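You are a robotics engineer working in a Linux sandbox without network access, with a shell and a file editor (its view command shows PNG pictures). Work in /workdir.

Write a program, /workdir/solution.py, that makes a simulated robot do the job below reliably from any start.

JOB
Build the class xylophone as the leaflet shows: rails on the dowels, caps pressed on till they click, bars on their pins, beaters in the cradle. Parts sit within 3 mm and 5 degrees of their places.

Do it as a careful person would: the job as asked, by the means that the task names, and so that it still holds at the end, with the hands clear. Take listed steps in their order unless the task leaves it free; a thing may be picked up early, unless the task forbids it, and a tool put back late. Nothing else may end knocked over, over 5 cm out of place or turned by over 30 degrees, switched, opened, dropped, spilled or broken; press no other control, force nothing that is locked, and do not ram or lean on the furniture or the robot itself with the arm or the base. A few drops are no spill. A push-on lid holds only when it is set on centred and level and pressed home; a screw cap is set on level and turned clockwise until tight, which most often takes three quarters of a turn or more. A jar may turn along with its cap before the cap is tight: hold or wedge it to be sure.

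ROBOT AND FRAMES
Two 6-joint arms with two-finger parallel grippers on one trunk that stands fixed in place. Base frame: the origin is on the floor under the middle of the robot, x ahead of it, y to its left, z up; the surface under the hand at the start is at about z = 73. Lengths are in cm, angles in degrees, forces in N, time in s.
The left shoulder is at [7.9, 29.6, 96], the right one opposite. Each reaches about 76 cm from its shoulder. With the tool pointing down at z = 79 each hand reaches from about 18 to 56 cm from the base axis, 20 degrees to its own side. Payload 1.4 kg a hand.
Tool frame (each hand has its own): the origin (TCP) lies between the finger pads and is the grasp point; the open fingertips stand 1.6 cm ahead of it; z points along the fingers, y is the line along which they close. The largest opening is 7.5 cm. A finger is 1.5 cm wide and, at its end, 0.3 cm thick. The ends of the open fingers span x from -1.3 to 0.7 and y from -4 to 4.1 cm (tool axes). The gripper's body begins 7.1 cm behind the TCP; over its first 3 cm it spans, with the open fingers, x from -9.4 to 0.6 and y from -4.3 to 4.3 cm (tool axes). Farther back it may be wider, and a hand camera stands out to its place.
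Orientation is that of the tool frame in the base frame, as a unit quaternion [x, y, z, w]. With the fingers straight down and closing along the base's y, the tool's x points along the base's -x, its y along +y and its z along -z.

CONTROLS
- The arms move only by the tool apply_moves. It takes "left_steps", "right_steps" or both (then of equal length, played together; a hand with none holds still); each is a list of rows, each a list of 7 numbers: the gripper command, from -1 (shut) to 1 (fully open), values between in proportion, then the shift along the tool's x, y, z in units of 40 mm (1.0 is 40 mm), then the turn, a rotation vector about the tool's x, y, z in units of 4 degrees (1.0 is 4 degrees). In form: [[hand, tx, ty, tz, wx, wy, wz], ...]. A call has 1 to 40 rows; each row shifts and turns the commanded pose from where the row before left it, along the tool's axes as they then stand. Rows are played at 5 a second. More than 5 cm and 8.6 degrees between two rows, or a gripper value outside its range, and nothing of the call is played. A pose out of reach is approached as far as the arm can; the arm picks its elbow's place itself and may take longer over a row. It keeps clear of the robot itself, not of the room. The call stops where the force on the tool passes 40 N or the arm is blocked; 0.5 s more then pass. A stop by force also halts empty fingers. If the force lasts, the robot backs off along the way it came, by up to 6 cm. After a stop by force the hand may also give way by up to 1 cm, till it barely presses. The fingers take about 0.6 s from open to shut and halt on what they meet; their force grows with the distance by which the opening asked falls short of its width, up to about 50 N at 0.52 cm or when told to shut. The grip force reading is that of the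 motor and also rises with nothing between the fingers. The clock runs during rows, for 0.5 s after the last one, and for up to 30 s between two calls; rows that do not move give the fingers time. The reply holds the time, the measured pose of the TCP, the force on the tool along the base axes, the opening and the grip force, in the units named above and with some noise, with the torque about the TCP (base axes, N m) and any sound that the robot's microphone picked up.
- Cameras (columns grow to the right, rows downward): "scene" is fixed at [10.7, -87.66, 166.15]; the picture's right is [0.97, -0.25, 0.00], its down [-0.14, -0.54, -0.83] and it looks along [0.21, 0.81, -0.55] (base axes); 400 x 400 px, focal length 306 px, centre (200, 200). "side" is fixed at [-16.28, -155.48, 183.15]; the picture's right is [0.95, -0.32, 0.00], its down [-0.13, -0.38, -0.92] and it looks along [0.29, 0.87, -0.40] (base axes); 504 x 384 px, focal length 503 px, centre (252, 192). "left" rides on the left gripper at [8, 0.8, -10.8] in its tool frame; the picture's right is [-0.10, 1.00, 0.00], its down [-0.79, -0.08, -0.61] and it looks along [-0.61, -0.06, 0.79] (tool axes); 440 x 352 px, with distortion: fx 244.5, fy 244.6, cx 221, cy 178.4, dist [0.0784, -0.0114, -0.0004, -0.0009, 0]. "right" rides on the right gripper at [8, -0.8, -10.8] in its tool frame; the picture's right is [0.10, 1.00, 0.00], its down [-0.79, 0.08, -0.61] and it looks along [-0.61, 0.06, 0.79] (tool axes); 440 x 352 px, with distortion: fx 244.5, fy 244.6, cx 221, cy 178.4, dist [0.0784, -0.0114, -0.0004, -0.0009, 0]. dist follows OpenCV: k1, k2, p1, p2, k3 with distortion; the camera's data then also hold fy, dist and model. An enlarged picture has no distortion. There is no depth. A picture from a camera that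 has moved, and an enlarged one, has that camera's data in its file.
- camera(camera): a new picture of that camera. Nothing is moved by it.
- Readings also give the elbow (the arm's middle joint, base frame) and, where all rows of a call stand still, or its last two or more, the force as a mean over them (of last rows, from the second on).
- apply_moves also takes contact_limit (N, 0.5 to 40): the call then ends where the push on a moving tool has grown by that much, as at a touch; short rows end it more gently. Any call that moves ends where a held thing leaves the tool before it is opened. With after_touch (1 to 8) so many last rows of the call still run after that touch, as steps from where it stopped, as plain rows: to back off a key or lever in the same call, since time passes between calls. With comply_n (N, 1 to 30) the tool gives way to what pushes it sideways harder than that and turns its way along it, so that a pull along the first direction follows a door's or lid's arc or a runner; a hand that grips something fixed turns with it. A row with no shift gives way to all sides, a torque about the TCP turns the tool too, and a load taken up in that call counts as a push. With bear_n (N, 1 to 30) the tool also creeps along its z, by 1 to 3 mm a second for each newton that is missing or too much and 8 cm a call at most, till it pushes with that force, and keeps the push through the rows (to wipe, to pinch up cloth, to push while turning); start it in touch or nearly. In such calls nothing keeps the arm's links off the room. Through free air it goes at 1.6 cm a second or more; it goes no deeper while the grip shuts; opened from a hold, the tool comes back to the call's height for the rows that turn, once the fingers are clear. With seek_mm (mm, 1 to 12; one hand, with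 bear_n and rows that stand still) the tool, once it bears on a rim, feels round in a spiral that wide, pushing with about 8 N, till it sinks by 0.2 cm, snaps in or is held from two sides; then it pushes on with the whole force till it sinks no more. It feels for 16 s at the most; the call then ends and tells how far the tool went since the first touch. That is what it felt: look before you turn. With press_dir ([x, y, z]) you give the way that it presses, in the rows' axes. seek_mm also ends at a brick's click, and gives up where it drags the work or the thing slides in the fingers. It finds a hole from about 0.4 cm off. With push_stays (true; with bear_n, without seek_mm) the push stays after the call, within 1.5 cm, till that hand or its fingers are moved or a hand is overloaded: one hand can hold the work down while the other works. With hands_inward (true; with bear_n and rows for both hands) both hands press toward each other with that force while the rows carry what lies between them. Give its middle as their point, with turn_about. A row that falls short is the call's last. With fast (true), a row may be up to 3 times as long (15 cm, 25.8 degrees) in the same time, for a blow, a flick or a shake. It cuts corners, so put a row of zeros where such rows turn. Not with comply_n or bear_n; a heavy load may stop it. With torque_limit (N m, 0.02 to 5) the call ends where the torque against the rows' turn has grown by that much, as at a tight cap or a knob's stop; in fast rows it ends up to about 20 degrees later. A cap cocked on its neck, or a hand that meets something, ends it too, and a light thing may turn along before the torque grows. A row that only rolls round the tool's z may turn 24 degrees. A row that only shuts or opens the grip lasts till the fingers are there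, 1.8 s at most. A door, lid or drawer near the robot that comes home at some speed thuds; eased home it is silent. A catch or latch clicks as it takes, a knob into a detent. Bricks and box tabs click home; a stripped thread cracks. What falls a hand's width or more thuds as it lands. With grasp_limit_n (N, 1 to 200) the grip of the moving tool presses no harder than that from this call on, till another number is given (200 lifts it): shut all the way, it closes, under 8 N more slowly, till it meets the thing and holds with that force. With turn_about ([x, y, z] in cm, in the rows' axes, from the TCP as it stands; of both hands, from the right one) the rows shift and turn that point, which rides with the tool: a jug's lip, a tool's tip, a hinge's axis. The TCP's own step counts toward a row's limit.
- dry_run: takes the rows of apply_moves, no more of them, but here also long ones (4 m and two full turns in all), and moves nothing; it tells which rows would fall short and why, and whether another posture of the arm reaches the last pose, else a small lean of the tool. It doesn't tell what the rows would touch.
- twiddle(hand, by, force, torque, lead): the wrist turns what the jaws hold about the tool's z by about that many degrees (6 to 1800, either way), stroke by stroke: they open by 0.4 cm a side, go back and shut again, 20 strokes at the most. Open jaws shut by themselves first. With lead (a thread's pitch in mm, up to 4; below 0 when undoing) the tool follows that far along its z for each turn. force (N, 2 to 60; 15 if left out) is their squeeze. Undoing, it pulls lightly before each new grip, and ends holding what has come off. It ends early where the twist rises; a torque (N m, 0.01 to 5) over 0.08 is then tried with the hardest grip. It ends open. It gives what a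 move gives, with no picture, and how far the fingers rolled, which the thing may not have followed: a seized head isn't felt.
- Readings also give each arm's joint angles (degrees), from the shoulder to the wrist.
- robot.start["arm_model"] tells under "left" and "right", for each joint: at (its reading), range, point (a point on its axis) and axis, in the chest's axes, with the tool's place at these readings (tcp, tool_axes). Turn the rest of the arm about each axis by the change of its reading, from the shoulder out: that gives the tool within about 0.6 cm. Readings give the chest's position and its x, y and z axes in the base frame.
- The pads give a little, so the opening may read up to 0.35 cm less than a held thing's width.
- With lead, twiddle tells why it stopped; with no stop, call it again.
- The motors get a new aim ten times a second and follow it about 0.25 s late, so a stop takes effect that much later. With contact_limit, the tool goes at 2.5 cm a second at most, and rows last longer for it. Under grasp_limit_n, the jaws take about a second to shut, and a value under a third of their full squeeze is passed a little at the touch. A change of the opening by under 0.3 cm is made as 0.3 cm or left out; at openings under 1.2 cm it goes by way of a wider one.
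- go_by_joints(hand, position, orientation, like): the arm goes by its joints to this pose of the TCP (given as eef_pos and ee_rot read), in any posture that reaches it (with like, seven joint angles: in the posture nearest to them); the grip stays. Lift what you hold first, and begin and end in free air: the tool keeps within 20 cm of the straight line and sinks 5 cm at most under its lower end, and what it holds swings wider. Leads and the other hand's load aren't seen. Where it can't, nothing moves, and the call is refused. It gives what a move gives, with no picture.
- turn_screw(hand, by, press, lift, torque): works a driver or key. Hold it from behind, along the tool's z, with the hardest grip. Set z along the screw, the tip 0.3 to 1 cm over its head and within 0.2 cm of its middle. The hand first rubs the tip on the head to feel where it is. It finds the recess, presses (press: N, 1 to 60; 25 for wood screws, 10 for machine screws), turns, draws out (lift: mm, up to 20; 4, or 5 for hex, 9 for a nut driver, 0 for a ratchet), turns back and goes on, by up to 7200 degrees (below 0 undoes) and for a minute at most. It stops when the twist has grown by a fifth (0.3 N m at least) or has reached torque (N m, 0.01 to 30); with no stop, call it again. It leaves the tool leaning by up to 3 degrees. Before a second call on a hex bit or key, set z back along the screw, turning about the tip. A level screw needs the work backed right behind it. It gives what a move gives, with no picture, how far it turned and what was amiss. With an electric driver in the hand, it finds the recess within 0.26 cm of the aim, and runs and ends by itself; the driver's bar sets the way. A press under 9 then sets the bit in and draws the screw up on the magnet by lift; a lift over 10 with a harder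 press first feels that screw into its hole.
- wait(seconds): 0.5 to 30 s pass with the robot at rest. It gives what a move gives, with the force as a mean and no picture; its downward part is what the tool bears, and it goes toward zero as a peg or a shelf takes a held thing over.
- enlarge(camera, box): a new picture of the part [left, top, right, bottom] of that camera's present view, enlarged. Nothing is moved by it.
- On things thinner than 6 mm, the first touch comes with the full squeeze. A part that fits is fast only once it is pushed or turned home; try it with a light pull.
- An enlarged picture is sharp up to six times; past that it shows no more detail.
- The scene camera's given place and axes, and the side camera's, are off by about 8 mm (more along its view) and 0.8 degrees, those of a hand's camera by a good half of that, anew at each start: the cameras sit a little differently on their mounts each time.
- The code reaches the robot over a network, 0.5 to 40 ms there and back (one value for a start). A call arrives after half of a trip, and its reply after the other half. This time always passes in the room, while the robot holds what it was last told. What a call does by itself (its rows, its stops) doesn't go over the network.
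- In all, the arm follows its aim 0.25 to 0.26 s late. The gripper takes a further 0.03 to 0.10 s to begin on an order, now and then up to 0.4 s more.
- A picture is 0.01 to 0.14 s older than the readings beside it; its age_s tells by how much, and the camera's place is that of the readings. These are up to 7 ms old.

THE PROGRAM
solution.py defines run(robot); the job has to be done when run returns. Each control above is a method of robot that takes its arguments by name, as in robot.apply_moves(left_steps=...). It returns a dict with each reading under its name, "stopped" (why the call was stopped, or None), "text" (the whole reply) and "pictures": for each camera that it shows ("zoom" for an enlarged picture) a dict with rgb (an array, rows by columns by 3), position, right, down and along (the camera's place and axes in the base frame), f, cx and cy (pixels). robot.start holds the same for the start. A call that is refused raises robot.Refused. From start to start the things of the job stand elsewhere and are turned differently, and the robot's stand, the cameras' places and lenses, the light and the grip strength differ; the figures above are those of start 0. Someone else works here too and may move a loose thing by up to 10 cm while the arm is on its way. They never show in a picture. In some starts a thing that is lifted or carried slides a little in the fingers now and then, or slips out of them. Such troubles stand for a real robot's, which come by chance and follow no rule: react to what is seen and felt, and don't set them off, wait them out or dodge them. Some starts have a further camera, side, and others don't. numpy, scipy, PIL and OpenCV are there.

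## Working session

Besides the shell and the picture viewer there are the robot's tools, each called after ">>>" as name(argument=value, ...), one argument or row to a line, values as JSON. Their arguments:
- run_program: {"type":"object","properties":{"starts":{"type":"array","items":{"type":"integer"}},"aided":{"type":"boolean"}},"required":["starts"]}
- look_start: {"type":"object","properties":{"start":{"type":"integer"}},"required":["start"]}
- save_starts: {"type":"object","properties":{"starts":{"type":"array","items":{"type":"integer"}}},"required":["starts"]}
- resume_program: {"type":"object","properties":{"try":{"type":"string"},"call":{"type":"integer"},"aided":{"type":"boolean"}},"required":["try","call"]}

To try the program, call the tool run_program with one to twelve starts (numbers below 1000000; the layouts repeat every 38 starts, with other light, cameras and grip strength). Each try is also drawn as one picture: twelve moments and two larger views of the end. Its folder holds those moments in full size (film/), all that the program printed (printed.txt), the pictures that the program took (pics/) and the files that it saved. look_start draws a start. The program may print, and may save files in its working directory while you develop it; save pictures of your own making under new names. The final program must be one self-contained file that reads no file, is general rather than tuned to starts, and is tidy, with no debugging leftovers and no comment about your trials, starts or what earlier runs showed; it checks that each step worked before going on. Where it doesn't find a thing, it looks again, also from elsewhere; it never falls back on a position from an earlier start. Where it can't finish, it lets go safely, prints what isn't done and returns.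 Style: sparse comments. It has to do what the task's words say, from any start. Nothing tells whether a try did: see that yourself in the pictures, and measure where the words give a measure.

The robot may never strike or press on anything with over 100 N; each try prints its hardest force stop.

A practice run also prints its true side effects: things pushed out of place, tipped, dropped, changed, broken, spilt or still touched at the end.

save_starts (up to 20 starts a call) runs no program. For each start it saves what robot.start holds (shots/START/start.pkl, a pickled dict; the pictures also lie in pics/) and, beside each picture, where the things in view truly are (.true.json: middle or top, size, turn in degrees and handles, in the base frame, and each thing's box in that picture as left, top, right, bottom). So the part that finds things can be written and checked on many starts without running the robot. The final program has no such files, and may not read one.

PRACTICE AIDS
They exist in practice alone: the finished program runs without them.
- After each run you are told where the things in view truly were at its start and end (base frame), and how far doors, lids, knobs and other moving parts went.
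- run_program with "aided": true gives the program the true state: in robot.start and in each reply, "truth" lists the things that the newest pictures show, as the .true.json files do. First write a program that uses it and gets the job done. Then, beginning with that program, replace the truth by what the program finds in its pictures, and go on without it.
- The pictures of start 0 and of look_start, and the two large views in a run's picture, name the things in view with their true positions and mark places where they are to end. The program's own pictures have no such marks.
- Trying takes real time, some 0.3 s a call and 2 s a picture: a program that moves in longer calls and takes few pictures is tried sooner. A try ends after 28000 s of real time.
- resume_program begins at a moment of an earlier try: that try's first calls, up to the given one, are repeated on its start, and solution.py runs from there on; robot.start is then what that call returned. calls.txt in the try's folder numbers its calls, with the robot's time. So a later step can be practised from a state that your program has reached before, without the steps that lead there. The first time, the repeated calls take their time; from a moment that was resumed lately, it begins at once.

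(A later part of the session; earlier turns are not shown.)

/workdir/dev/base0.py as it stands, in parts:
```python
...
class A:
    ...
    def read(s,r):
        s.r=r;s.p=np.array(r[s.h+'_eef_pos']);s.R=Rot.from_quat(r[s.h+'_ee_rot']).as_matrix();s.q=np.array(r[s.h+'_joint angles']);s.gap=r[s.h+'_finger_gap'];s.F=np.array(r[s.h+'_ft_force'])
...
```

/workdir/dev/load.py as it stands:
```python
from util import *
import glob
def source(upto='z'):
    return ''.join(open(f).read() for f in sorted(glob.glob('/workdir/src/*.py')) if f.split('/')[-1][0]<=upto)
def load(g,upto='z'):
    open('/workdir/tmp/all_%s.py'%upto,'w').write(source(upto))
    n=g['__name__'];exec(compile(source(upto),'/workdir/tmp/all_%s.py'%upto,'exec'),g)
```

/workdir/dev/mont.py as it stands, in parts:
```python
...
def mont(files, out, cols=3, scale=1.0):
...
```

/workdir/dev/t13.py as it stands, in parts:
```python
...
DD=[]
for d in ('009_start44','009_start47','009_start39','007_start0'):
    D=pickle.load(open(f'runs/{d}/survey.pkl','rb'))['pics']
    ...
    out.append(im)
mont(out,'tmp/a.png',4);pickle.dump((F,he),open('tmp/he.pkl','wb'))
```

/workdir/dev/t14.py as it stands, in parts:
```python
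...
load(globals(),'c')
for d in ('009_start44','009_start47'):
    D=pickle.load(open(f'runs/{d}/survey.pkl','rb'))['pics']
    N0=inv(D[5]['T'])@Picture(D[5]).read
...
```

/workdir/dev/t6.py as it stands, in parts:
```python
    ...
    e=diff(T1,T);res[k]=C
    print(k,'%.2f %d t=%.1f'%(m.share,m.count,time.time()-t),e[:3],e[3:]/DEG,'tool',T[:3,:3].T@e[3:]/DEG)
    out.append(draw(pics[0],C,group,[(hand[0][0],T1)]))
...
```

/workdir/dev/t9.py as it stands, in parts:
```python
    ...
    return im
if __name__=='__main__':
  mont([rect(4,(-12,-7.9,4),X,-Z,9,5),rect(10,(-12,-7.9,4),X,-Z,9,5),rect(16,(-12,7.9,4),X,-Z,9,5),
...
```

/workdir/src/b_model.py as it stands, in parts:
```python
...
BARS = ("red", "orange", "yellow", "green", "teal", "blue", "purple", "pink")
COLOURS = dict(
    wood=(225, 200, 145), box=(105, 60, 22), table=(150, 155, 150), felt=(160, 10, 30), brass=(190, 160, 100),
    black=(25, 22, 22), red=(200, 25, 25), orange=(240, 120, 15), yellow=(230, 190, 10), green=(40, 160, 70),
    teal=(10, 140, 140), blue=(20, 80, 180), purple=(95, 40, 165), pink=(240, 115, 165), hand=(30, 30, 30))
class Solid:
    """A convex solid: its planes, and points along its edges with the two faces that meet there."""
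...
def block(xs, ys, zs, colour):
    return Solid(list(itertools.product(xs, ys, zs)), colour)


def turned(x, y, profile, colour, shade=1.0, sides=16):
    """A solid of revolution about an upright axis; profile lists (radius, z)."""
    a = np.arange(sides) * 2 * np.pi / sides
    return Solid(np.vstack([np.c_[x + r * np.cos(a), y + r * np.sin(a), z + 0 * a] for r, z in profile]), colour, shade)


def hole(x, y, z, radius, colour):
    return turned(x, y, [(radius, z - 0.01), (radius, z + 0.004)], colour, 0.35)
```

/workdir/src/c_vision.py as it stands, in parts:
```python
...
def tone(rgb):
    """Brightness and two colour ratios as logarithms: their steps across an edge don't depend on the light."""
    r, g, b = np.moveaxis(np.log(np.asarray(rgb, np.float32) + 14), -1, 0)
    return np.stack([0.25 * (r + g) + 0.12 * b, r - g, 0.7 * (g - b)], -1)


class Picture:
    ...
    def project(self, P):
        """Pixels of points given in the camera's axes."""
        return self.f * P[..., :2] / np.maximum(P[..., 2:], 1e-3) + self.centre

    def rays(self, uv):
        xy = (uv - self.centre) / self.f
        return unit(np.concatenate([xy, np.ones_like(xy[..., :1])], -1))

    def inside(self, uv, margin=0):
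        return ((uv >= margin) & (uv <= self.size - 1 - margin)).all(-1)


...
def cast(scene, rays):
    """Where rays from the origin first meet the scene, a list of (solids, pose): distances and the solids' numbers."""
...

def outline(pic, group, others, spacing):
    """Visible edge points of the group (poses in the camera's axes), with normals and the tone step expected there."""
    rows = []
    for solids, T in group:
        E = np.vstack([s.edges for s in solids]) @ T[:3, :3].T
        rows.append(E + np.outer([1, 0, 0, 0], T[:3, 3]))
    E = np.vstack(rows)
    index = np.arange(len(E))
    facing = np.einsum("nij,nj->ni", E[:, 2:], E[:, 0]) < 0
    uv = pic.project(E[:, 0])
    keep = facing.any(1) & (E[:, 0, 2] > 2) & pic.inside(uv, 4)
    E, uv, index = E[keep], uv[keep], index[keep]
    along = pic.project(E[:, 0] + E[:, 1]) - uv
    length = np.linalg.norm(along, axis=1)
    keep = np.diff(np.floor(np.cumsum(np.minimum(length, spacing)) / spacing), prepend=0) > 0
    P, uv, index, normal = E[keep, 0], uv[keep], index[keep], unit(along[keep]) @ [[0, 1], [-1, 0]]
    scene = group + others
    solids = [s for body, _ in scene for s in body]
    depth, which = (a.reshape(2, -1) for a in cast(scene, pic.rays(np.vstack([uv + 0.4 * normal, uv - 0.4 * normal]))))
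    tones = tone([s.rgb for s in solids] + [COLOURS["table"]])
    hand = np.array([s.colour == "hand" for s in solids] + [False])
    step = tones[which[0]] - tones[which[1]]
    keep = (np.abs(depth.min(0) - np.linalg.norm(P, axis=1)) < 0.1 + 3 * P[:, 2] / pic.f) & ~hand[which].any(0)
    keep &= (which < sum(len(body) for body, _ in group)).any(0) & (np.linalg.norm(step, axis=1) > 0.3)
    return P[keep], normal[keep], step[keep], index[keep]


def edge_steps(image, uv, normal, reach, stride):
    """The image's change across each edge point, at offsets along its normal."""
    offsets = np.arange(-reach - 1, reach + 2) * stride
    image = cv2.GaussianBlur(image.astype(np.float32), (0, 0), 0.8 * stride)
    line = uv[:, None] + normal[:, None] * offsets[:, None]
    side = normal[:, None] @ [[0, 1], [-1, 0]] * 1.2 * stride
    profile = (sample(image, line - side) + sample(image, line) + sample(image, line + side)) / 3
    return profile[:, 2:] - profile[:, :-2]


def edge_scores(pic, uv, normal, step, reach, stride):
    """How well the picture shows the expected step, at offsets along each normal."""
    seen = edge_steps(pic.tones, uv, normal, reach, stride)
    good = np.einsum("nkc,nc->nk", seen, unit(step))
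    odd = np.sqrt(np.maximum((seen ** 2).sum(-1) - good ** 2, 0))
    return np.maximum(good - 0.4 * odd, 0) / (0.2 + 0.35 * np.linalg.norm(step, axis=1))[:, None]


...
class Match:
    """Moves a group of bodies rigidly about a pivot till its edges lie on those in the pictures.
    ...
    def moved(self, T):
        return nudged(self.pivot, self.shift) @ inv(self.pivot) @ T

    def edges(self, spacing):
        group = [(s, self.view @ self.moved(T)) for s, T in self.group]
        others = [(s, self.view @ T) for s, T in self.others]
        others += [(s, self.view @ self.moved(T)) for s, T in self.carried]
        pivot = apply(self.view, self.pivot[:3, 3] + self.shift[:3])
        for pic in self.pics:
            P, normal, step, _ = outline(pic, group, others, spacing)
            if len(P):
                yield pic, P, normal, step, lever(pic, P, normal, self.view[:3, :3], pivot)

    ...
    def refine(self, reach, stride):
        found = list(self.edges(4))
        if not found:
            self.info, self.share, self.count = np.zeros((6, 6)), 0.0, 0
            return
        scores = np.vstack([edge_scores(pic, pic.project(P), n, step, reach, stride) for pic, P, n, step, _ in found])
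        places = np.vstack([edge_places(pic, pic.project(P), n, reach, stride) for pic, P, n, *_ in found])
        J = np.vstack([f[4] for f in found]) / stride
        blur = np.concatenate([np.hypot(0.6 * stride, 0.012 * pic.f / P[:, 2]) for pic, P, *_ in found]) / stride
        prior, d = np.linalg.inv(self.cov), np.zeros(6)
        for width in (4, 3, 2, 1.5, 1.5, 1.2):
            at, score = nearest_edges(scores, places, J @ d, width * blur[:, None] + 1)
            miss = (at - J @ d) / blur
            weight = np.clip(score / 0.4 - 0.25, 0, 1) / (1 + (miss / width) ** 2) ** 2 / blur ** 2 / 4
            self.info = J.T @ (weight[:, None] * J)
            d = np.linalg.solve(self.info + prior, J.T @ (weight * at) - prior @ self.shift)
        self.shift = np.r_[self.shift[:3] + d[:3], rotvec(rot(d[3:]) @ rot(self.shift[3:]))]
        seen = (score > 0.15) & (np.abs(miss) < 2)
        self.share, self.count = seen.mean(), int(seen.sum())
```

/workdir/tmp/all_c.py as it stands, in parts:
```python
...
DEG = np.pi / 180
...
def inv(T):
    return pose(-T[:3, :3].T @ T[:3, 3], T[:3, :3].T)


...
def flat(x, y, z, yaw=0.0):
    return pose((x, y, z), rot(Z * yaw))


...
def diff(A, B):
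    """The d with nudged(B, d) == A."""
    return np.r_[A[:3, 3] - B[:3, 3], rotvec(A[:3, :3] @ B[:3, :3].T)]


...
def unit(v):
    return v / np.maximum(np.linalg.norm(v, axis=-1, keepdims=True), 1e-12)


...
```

```bash
cd /workdir; python3 - <<'E'
s=open('src/b_model.py').read()
s=s[:s.index('\n\ndef hole(')]+'''

def hole(x, y, z, radius, colour):
    return turned(x, y, [(radius, z - 0.01), (radius, z + 0.004)], colour, 0.35)


def lengthwise(profile, colour):
    return Solid(turned(0, 0, profile, colour).corners[:, [2, 0, 1]], colour)


WALL_TOP, DOWEL_TOP, RAIL_TOP, FELT_TOP, PIN_TOP, BAR_TOP, CAP_TOP = 4.0, 6.2, 1.15, 1.42, 3.07, 1.1, 1.6
BOARD_THICKNESS, BAR_PITCH, PIN_PITCH, RAIL_HOLE, MIDDLE = 1.2, 3.2, 3.21, 15.72, 4.24
DOWELS = [(MIDDLE + row * (4.015 + end * 0.972), end * 15.695) for row in (1, -1) for end in (1, -1)]
NOTCHES = (-5.98, -9.18)


def box_shape():
    solids = [block((-10.8, 10.8), (-16.75, 16.75), (0, 0.75), "box")]
    solids += [block(xs, (-14.7, 14.7), (0.75, WALL_TOP), "box") for xs in ((-2.35, -1.85), (10.3, 10.8))]
    solids += [turned(x, y, [(0.4, WALL_TOP), (0.4, 6.0), (0.27, DOWEL_TOP)], "wood") for x, y in DOWELS]
    for end in (1, -1):
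        solids.append(block((-2.35, 10.8), (14.7 * end, 16.75 * end), (0.75, WALL_TOP), "box"))
        ys = (7.1 * end, 7.9 * end)
        solids.append(block((-10.68, -4.48), ys, (0.75, 2.1), "box"))
        for a, b, c, d in ((-10.68, -10.68, -10.08, -9.88), (-8.48, -8.28, -6.88, -6.68), (-5.28, -5.08, -4.48, -4.48)):
            profile = ((a, 2.1), (a, 2.7), (b, 3.1), (c, 3.1), (d, 2.7), (d, 2.1))
            solids.append(Solid([(x, y, z) for x, z in profile for y in ys], "box"))
    return solids


def board_shape():
    solids = [block((-20.8, 12.2), (-42.5, 42.5), (-BOARD_THICKNESS, 0), "wood")]
    for i, j in itertools.product((1, -1), repeat=2):
        solids += [block((7.1 * i, 7.9 * i), (y * j, (y + 0.6) * j), (0, 2.4), "wood") for y in (38.9, 40.9)]
        solids.append(block((7.1 * i, 7.9 * i), (39.5 * j, 40.9 * j), (0, 1.35), "wood"))
    return solids


def rail_shape():
    solids = [block((-16.75, 16.75), (-0.9, 0.9), (0, RAIL_TOP), "wood"),
              block((-12.98, 12.98), (-0.57, 0.57), (RAIL_TOP, FELT_TOP), "felt")]
    solids += [hole(end * RAIL_HOLE, 0, RAIL_TOP, 0.47, "wood") for end in (1, -1)]
    pin = [(0.19, FELT_TOP), (0.19, 2.75), (0.1, PIN_TOP)]
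    return solids + [turned((i - 3.5) * PIN_PITCH, 0, pin, "brass", sides=12) for i in range(8)]


def bar_length(i):
    return 17 - 5 * i / 7


def bar_shape(i):
    half = bar_length(i) / 2
    return [block((-half, half), (-1.24, 1.24), (0, BAR_TOP), BARS[i])] + [
        hole(end * 0.553 * half, 0, z, 0.3, BARS[i]) for end in (1, -1) for z in (BAR_TOP, 0.006)]


def cap_shape():
    return [turned(0, 0, [(0.78, 0), (0.78, 1.28), (0.52, CAP_TOP)], "black", sides=24)]


def beater_shape():
    ball = [(1.2 * np.sin(a), 9.9 - 1.2 * np.cos(a)) for a in np.linspace(0.3, np.pi - 0.15, 10)]
    return [lengthwise([(0.55, -9.4), (0.55, 9.0)], "wood"), lengthwise(ball, "red")]


def fingertips(gap):
    """The two finger ends, in the tool's axes."""
    corners = np.array([(0.58, 0, 1.6), (0.58, 0.27, 1.6), (-0.62, 0, 1.6), (-0.62, 0.1, 1.6),
                        (0.56, 0, -1.1), (0.56, 0.77, -1.1), (-2.65, 0, -1.1), (-2.65, 0.1, -1.1)])
    return [Solid((corners + (0, gap / 2, 0)) * (1, side, 1), "black") for side in (1, -1)]


def hand_shade(gap, tips=True):
    """What the hand hides from its camera, with a margin."""
    solids = [block((-9.4, 1.0), (-7, 7), (-12, -5.4), "hand")]
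    for side in (1, -1):
        sections = [(-1.0, 0.65, -2.7, 0.87), (-7.0, 0.85, -7.0, 3.5)]
        for a, b in ([(1.7, 0.68, -0.72, 0.37), sections[0]], sections)[not tips:]:
            solids.append(Solid([(x, side * (gap / 2 + y), z) for z, near, far, thick in (a, b)
                                 for x in (near, far) for y in (-0.08, thick)], "hand"))
    return solids
'''
open('src/b_model.py','w').write(s)
s=open('src/c_vision.py').read()
a=s.index('def outline');b=s.index('def edge_steps')
s=s[:a]+'''def outline(pic, group, others, spacing):
    """Visible edge points of the group (poses in the camera's axes), with normals and the tone step expected there.

    The step is zero on faint edges, which only the shading shows.
    """
    rows = []
    for solids, T in group:
        E = np.vstack([s.edges for s in solids]) @ T[:3, :3].T
        rows.append(E + np.outer([1, 0, 0, 0], T[:3, 3]))
    E = np.vstack(rows)
    facing = np.einsum("nij,nj->ni", E[:, 2:], unit(E[:, 0]))
    sharp = (E[:, 2] * E[:, 3]).sum(1) < 0.5
    crease = sharp & (facing < -0.15).all(1)
    uv = pic.project(E[:, 0])
    keep = (facing < 0).any(1) & (sharp | (facing >= 0).any(1) | (np.abs(E[:, 2:, 2]) > 2).any(1))
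    keep &= (E[:, 0, 2] > 2) & pic.inside(uv, 4)
    E, uv, crease = E[keep], uv[keep], crease[keep]
    along = pic.project(E[:, 0] + E[:, 1]) - uv
    length = np.linalg.norm(along, axis=1)
    keep = np.diff(np.floor(np.cumsum(np.minimum(length, spacing)) / spacing), prepend=0) > 0
    P, uv, crease, normal = E[keep, 0], uv[keep], crease[keep], unit(along[keep]) @ [[0, 1], [-1, 0]]
    scene = group + others
    solids = [s for body, _ in scene for s in body]
    depth, which = (a.reshape(2, -1) for a in cast(scene, pic.rays(np.vstack([uv + 0.4 * normal, uv - 0.4 * normal]))))
    depth = np.minimum(depth, 1e3)
    tones = tone([s.rgb for s in solids] + [COLOURS["table"]])
    hand = np.array([s.colour == "hand" for s in solids] + [False])
    step = tones[which[0]] - tones[which[1]]
    clear = np.linalg.norm(step, axis=1) > 0.3
    keep = (np.abs(depth.min(0) - np.linalg.norm(P, axis=1)) < 0.1 + 3 * P[:, 2] / pic.f) & ~hand[which].any(0)
    keep &= (which < sum(len(body) for body, _ in group)).any(0)
    keep &= clear | (np.abs(depth[0] - depth[1]) > 0.6) | (crease & (which[0] == which[1]))
    return P[keep], normal[keep], (step * clear[:, None])[keep]


'''+s[b:]
s=s.replace('''    good = np.einsum("nkc,nc->nk", seen, unit(step))
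    odd = np.sqrt(np.maximum((seen ** 2).sum(-1) - good ** 2, 0))
    return np.maximum(good - 0.4 * odd, 0) / (0.2 + 0.35 * np.linalg.norm(step, axis=1))[:, None]
''','''    size, expected = np.linalg.norm(seen, axis=-1), np.linalg.norm(step, axis=1)[:, None]
    good = np.einsum("nkc,nc->nk", seen, unit(step))
    odd = np.sqrt(np.maximum(size ** 2 - good ** 2, 0))
    return np.where(expected > 0, np.maximum(good - 0.4 * odd, 0) / (0.2 + 0.35 * expected), 0.35 * np.tanh(size / 0.13))
''')
s=s.replace("P, normal, step, _ = outline","P, normal, step = outline")
s=s.replace('''        seen = (score > 0.15) & (np.abs(miss) < 2)
        self.share, self.count = seen.mean(), int(seen.sum())''','''        seen = (score > 0.15) & (np.abs(miss) < 2)
        worth = np.where(np.concatenate([f[3].any(1) for f in found]), 1, 0.3)
        self.share, self.count = seen @ worth / worth.sum(), seen @ worth''')
s=s.replace(" | (np.abs(E[:, 2:, 2]) > 2).any(1))",")")
open('src/c_vision.py','w').write(s)
E
cat > dev/t15.py <<'E'
from load import *
load(globals(),'c')
import time
def tworld(S):
    bx,by=S['box'];B=flat(bx,by,74.2);W=[(box_shape(),B),(board_shape(),B)];seen=set()
    for t in S['truth']:
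        n,c=t['name'],t['centre']
        if (n,round(c[0]),round(c[1])) in seen: continue
        seen.add((n,round(c[0]),round(c[1])));yaw=t['yaw']*DEG
        if 'rail' in n and t['tilt']==0: W.append((rail_shape(),flat(c[0],c[1],74.2,yaw)))
        if 'bar' in n: W.append((bar_shape(BARS.index(n.split()[0])),flat(c[0],c[1],t['foot_top_z'][0],yaw+90*DEG)))
        if 'cap' in n: W.append((cap_shape(),flat(c[0],c[1],t['foot_top_z'][0])))
        if 'beater' in n: W.append((beater_shape(),flat(c[0]-.85,c[1],c[2])))
    return W
def draw(pic,C,group,others,s=1,im=None):
    im=cv2.resize(pic.rgb[:,:,::-1],None,fx=s,fy=s,interpolation=cv2.INTER_CUBIC) if im is None else im
    V=inv(C);P,n,st=outline(pic,[(a,V@T) for a,T in group],[(a,V@T) for a,T in others],4)
    for (u,v),k in zip((pic.project(P)+.5)*s-.5,st.any(1)): cv2.circle(im,(int(u*8+.5),int(v*8+.5)),5,(0,255,0) if k else (255,255,0),-1,cv2.LINE_AA,3)
    return im
if __name__=='__main__':
  out=[];res={}
  for d in ('009_start44','009_start47','009_start39'):
    S=pickle.load(open(f'runs/{d}/survey.pkl','rb'));W=tworld(S)
    for h in ('right','left'):
        Ps=[P for P in S['pics'] if P['hand']==h];P=Ps[3];C0=inv(P['T'])@Picture(P).read
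        m=Match([Picture(P)],C0,[(fingertips(P['gap']),np.eye(4))],[],C0[:3,3],np.diag(np.r_[[.45]*3,[.4*DEG]*3]**2),[(hand_shade(P['gap'],False),np.eye(4))])
        he=inv(m.moved(np.eye(4)))@C0;print(d,h,'he',he[:3,3],m.share);L=[]
        for P in Ps:
            if P['tag'][:4] not in('pose','back'): continue
            pic=Picture(P);T=pic.read@inv(C0);Tr=T;t=time.time()
            for cov in (np.diag(np.r_[[.7]*3,[2.5*DEG]*3]**2),np.diag(np.r_[[.3]*3,[1*DEG]*3]**2)):
                m=Match([pic],T@he,W,[(hand_shade(7.5),T)],T[:3,3],cov);T=inv(m.moved(np.eye(4)))@T
            e=diff(T,Tr);sd=np.sqrt(np.diag(np.linalg.inv(m.info+1e-3*np.eye(6))))
            if d[-2:]=='44': print(P['tag'],'%.2f %d t=%.1f'%(m.share,m.count,time.time()-t),e[:3].round(2),(e[3:]/DEG).round(2),sd[:3],sd[3:]/DEG)
            L.append(dict(tag=P['tag'],read=Tr,true=T,info=m.info,share=m.share,cmd=P['cmd'],T=P['T']))
            if len(L)<4: out.append(draw(pic,T@he,W,[(hand_shade(7.5),T)]))
        res[d,h]=L
  mont(out[:16],'tmp/a.png',4);pickle.dump(res,open('tmp/res.pkl','wb'))
E
time python3 dev/t15.py
```

```text
009_start44 right he [  8.353  -0.91  -11.785] 0.8760195758564439
pose 0.81 506 t=0.3 [ 0.  -0.5 -0.3] [-0.94  0.37 -2.3 ] [0.015 0.017 0.019] [0.038 0.097 0.052]
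pose 0.80 675 t=0.3 [ 0.15 -0.55 -0.31] [-1.31 -0.2  -2.19] [0.017 0.022 0.028] [0.055 0.095 0.045]
pose 0.88 494 t=0.2 [-0.03 -0.27 -0.13] [-1.21 -0.65 -1.69] [0.02  0.028 0.028] [0.05  0.117 0.053]
pose 0.82 719 t=0.3 [ 0.24 -0.46 -0.14] [-2.14 -0.51 -2.1 ] [0.031 0.028 0.031] [0.084 0.156 0.036]
pose 0.74 365 t=0.2 [-0.07 -0.03 -0.01] [-1.29  0.34 -1.83] [0.042 0.041 0.03 ] [0.122 0.162 0.088]
pose 0.89 460 t=0.2 [ 0.09 -0.37 -0.08] [-1.12  0.2  -2.11] [0.021 0.042 0.03 ] [0.095 0.113 0.072]
pose 0.83 659 t=0.3 [-0.01 -0.39 -0.01] [-1.88 -0.26 -2.09] [0.042 0.021 0.025] [0.047 0.138 0.044]
pose 0.80 564 t=0.3 [ 0.32 -0.32 -0.3 ] [-1.92 -0.83 -1.86] [0.032 0.029 0.021] [0.057 0.132 0.04 ]
pose 0.64 472 t=0.3 [ 0.26 -0.46 -0.16] [-0.76 -0.41 -2.05] [0.045 0.059 0.052] [0.069 0.13  0.095]
pose 0.65 472 t=0.3 [ 0.26 -0.45 -0.17] [-0.77 -0.46 -2.06] [0.047 0.06  0.052] [0.07  0.132 0.098]
pose 0.91 432 t=0.2 [ 0.11 -0.48 -0.11] [-0.51 -0.77 -1.87] [0.038 0.032 0.034] [0.054 0.107 0.086]
pose 0.75 557 t=0.3 [-0.28 -0.1  -0.3 ] [-0.6   1.9  -1.85] [0.06  0.034 0.052] [0.086 0.119 0.067]
pose 0.86 670 t=0.3 [-0.14 -0.26  0.  ] [-1.44  0.37 -2.08] [0.055 0.025 0.032] [0.059 0.145 0.054]
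pose 0.80 554 t=0.3 [-0.21 -0.1  -0.07] [-1.15  0.86 -2.  ] [0.053 0.025 0.036] [0.055 0.131 0.06 ]
pose 0.78 549 t=0.3 [-0.11 -0.44 -0.21] [-1.15  0.66 -2.4 ] [0.05  0.041 0.056] [0.088 0.132 0.062]
pose 0.79 496 t=0.2 [-0.39  0.09 -0.11] [-0.66  2.   -1.7 ] [0.071 0.037 0.065] [0.105 0.141 0.073]
pose 0.88 572 t=0.2 [ 0.2  -0.41 -0.13] [-1.17 -0.1  -2.03] [0.028 0.057 0.046] [0.102 0.125 0.072]
pose 0.79 572 t=0.3 [-0.13 -0.44 -0.29] [-1.2   0.8  -2.12] [0.024 0.022 0.029] [0.08  0.087 0.049]
pose 0.86 721 t=0.3 [ 0.29 -0.45 -0.2 ] [-1.31 -0.77 -1.95] [0.018 0.024 0.032] [0.044 0.106 0.04 ]
pose 0.78 665 t=0.3 [-0.04 -0.26 -0.1 ] [-1.48 -0.04 -1.93] [0.035 0.027 0.035] [0.046 0.128 0.047]
back0+1 0.81 446 t=0.2 [-0.1  -0.27 -0.12] [-1.09  0.02 -1.8 ] [0.028 0.029 0.031] [0.065 0.13  0.059]
back0-1 0.81 453 t=0.2 [-0.   -0.45 -0.09] [-0.98  0.04 -2.16] [0.029 0.029 0.031] [0.067 0.128 0.06 ]
back1+1 0.84 430 t=0.2 [-0.03 -0.45 -0.15] [-1.06  0.06 -2.11] [0.028 0.029 0.032] [0.068 0.134 0.06 ]
back1-1 0.83 430 t=0.2 [-0.1  -0.3  -0.07] [-1.02 -0.04 -1.89] [0.03  0.029 0.032] [0.065 0.131 0.06 ]
back2+1 0.83 456 t=0.2 [-0.13 -0.27 -0.1 ] [-1.04  0.04 -1.87] [0.027 0.029 0.032] [0.064 0.133 0.059]
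back2-1 0.84 427 t=0.2 [-0.1  -0.32 -0.09] [-1.   -0.07 -1.92] [0.03  0.029 0.031] [0.066 0.131 0.06 ]
back3+1 0.82 445 t=0.2 [-0.09 -0.31 -0.09] [-1.01  0.01 -1.94] [0.029 0.029 0.032] [0.065 0.133 0.058]
back3-1 0.82 446 t=0.2 [-0.07 -0.31 -0.07] [-1.01 -0.01 -1.92] [0.03  0.029 0.031] [0.066 0.129 0.06 ]
back4+1 0.80 451 t=0.2 [-0.06 -0.39 -0.1 ] [-1.08  0.01 -2.04] [0.029 0.029 0.032] [0.066 0.13  0.06 ]
back4-1 0.84 430 t=0.2 [-0.11 -0.27 -0.07] [-1.    0.04 -1.9 ] [0.03  0.029 0.032] [0.064 0.133 0.061]
back5+1 0.85 433 t=0.2 [-0.08 -0.33 -0.09] [-1.01  0.06 -1.99] [0.03  0.029 0.032] [0.066 0.133 0.061]
back5-1 0.84 440 t=0.2 [-0.07 -0.33 -0.11] [-1.03  0.03 -1.93] [0.03  0.029 0.032] [0.064 0.133 0.06 ]
009_start44 left he [  7.952   0.576 -11.06 ] 0.9500846023688664
pose 0.81 619 t=0.3 [-0.23  0.05  0.03] [-0.87  0.52  0.05] [0.04  0.033 0.039] [0.058 0.133 0.051]
pose 0.88 453 t=0.3 [-0.13  0.4  -0.06] [-0.24  0.85  0.01] [0.024 0.013 0.018] [0.045 0.099 0.047]
pose 0.87 702 t=0.3 [-0.14 -0.06  0.  ] [-0.9   0.51  0.01] [0.031 0.021 0.015] [0.099 0.106 0.036]
pose 0.83 581 t=0.3 [-0.09  0.22  0.04] [-0.54  0.76  0.22] [0.036 0.024 0.02 ] [0.11  0.109 0.049]
pose 0.85 725 t=0.3 [-0.33  0.24 -0.14] [ 0.13  1.02 -0.2 ] [0.027 0.033 0.045] [0.055 0.104 0.046]
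pose 0.85 549 t=0.3 [-0.11  0.15 -0.09] [-0.16  0.54  0.18] [0.026 0.023 0.02 ] [0.109 0.133 0.038]
pose 0.80 602 t=0.3 [-0.18 -0.07  0.08] [-1.14  0.24 -0.  ] [0.068 0.036 0.037] [0.099 0.14  0.053]
pose 0.83 890 t=0.3 [-0.27  0.26 -0.12] [0.1  1.28 0.09] [0.027 0.027 0.034] [0.037 0.106 0.035]
pose 0.85 464 t=0.3 [-0.19  0.06  0.08] [-0.42  0.45  0.12] [0.032 0.028 0.032] [0.161 0.108 0.054]
pose 0.86 865 t=0.3 [-0.12  0.31 -0.18] [0.35 1.16 0.39] [0.02  0.024 0.023] [0.039 0.087 0.03 ]
pose 0.86 491 t=0.2 [-0.3   0.26 -0.22] [0.24 1.21 0.11] [0.016 0.022 0.019] [0.048 0.101 0.043]
pose 0.88 583 t=0.3 [-0.17 -0.02  0.  ] [-0.69  0.76  0.13] [0.036 0.029 0.029] [0.083 0.151 0.045]
pose 0.79 599 t=0.3 [-0.22 -0.06  0.04] [-0.96  0.25 -0.26] [0.037 0.027 0.04 ] [0.071 0.105 0.05 ]
pose 0.81 448 t=0.3 [-0.17 -0.27  0.02] [-1.36 -0.19  0.07] [0.084 0.068 0.059] [0.164 0.189 0.069]
pose 0.84 872 t=0.3 [-0.18  0.28 -0.08] [0.1  1.14 0.29] [0.022 0.024 0.029] [0.037 0.101 0.033]
pose 0.90 419 t=0.3 [-0.09  0.11 -0.12] [-0.23  0.57  0.21] [0.027 0.022 0.015] [0.061 0.107 0.038]
pose 0.88 335 t=0.2 [-0.12  0.48 -0.32] [0.54 1.25 0.24] [0.017 0.023 0.018] [0.057 0.126 0.056]
pose 0.84 683 t=0.3 [-0.16 -0.05  0.07] [-0.87  0.34 -0.08] [0.028 0.016 0.019] [0.069 0.076 0.044]
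pose 0.84 719 t=0.3 [-0.14  0.48 -0.34] [0.66 1.25 0.26] [0.01  0.02  0.018] [0.036 0.079 0.036]
pose 0.79 535 t=0.3 [-0.27  0.24 -0.14] [ 0.27  0.78 -0.01] [0.032 0.037 0.046] [0.125 0.168 0.046]
back0+1 0.86 574 t=0.2 [-0.12  0.33 -0.06] [-0.29  0.76  0.31] [0.026 0.019 0.017] [0.07  0.116 0.039]
back0-1 0.87 626 t=0.2 [-0.25  0.12 -0.05] [-0.29  0.79 -0.11] [0.025 0.02  0.017] [0.083 0.116 0.036]
back1+1 0.87 630 t=0.2 [-0.23  0.18 -0.11] [-0.26  0.84 -0.03] [0.024 0.019 0.016] [0.084 0.12  0.034]
back1-1 0.88 611 t=0.2 [-0.25  0.14 -0.05] [-0.32  0.78  0.01] [0.025 0.019 0.017] [0.077 0.112 0.037]
back2+1 0.88 624 t=0.2 [-0.22  0.24 -0.06] [-0.32  0.8   0.08] [0.025 0.02  0.017] [0.079 0.115 0.036]
back2-1 0.87 541 t=0.3 [-0.2   0.22 -0.09] [-0.33  0.75  0.1 ] [0.027 0.02  0.018] [0.081 0.119 0.04 ]
back3+1 0.87 605 t=0.3 [-0.22  0.27 -0.07] [-0.34  0.81  0.14] [0.025 0.019 0.017] [0.077 0.114 0.037]
back3-1 0.87 542 t=0.2 [-0.2   0.26 -0.08] [-0.34  0.83  0.16] [0.026 0.019 0.017] [0.077 0.116 0.04 ]
back4+1 0.87 589 t=0.3 [-0.2   0.24 -0.07] [-0.39  0.87  0.21] [0.026 0.019 0.017] [0.078 0.114 0.038]
back4-1 0.88 577 t=0.2 [-0.21  0.22 -0.07] [-0.28  0.76  0.11] [0.026 0.019 0.017] [0.077 0.116 0.039]
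back5+1 0.87 579 t=0.3 [-0.22  0.25 -0.11] [-0.27  0.77  0.08] [0.026 0.02  0.017] [0.082 0.116 0.038]
back5-1 0.87 596 t=0.3 [-0.2   0.23 -0.07] [-0.24  0.83  0.15] [0.025 0.018 0.016] [0.073 0.114 0.038]
009_start47 right he [  8.214  -0.522 -10.908] 0.7978369384359401
009_start47 left he [  7.624   1.211 -10.521] 0.8489722966934764
009_start39 right he [  8.167  -0.966 -10.35 ] 0.8986254295532645
009_start39 left he [  7.546   0.874 -10.569] 0.9251101321585903
real	0m52.089s
user	1m35.705s
sys	0m0.523s
```

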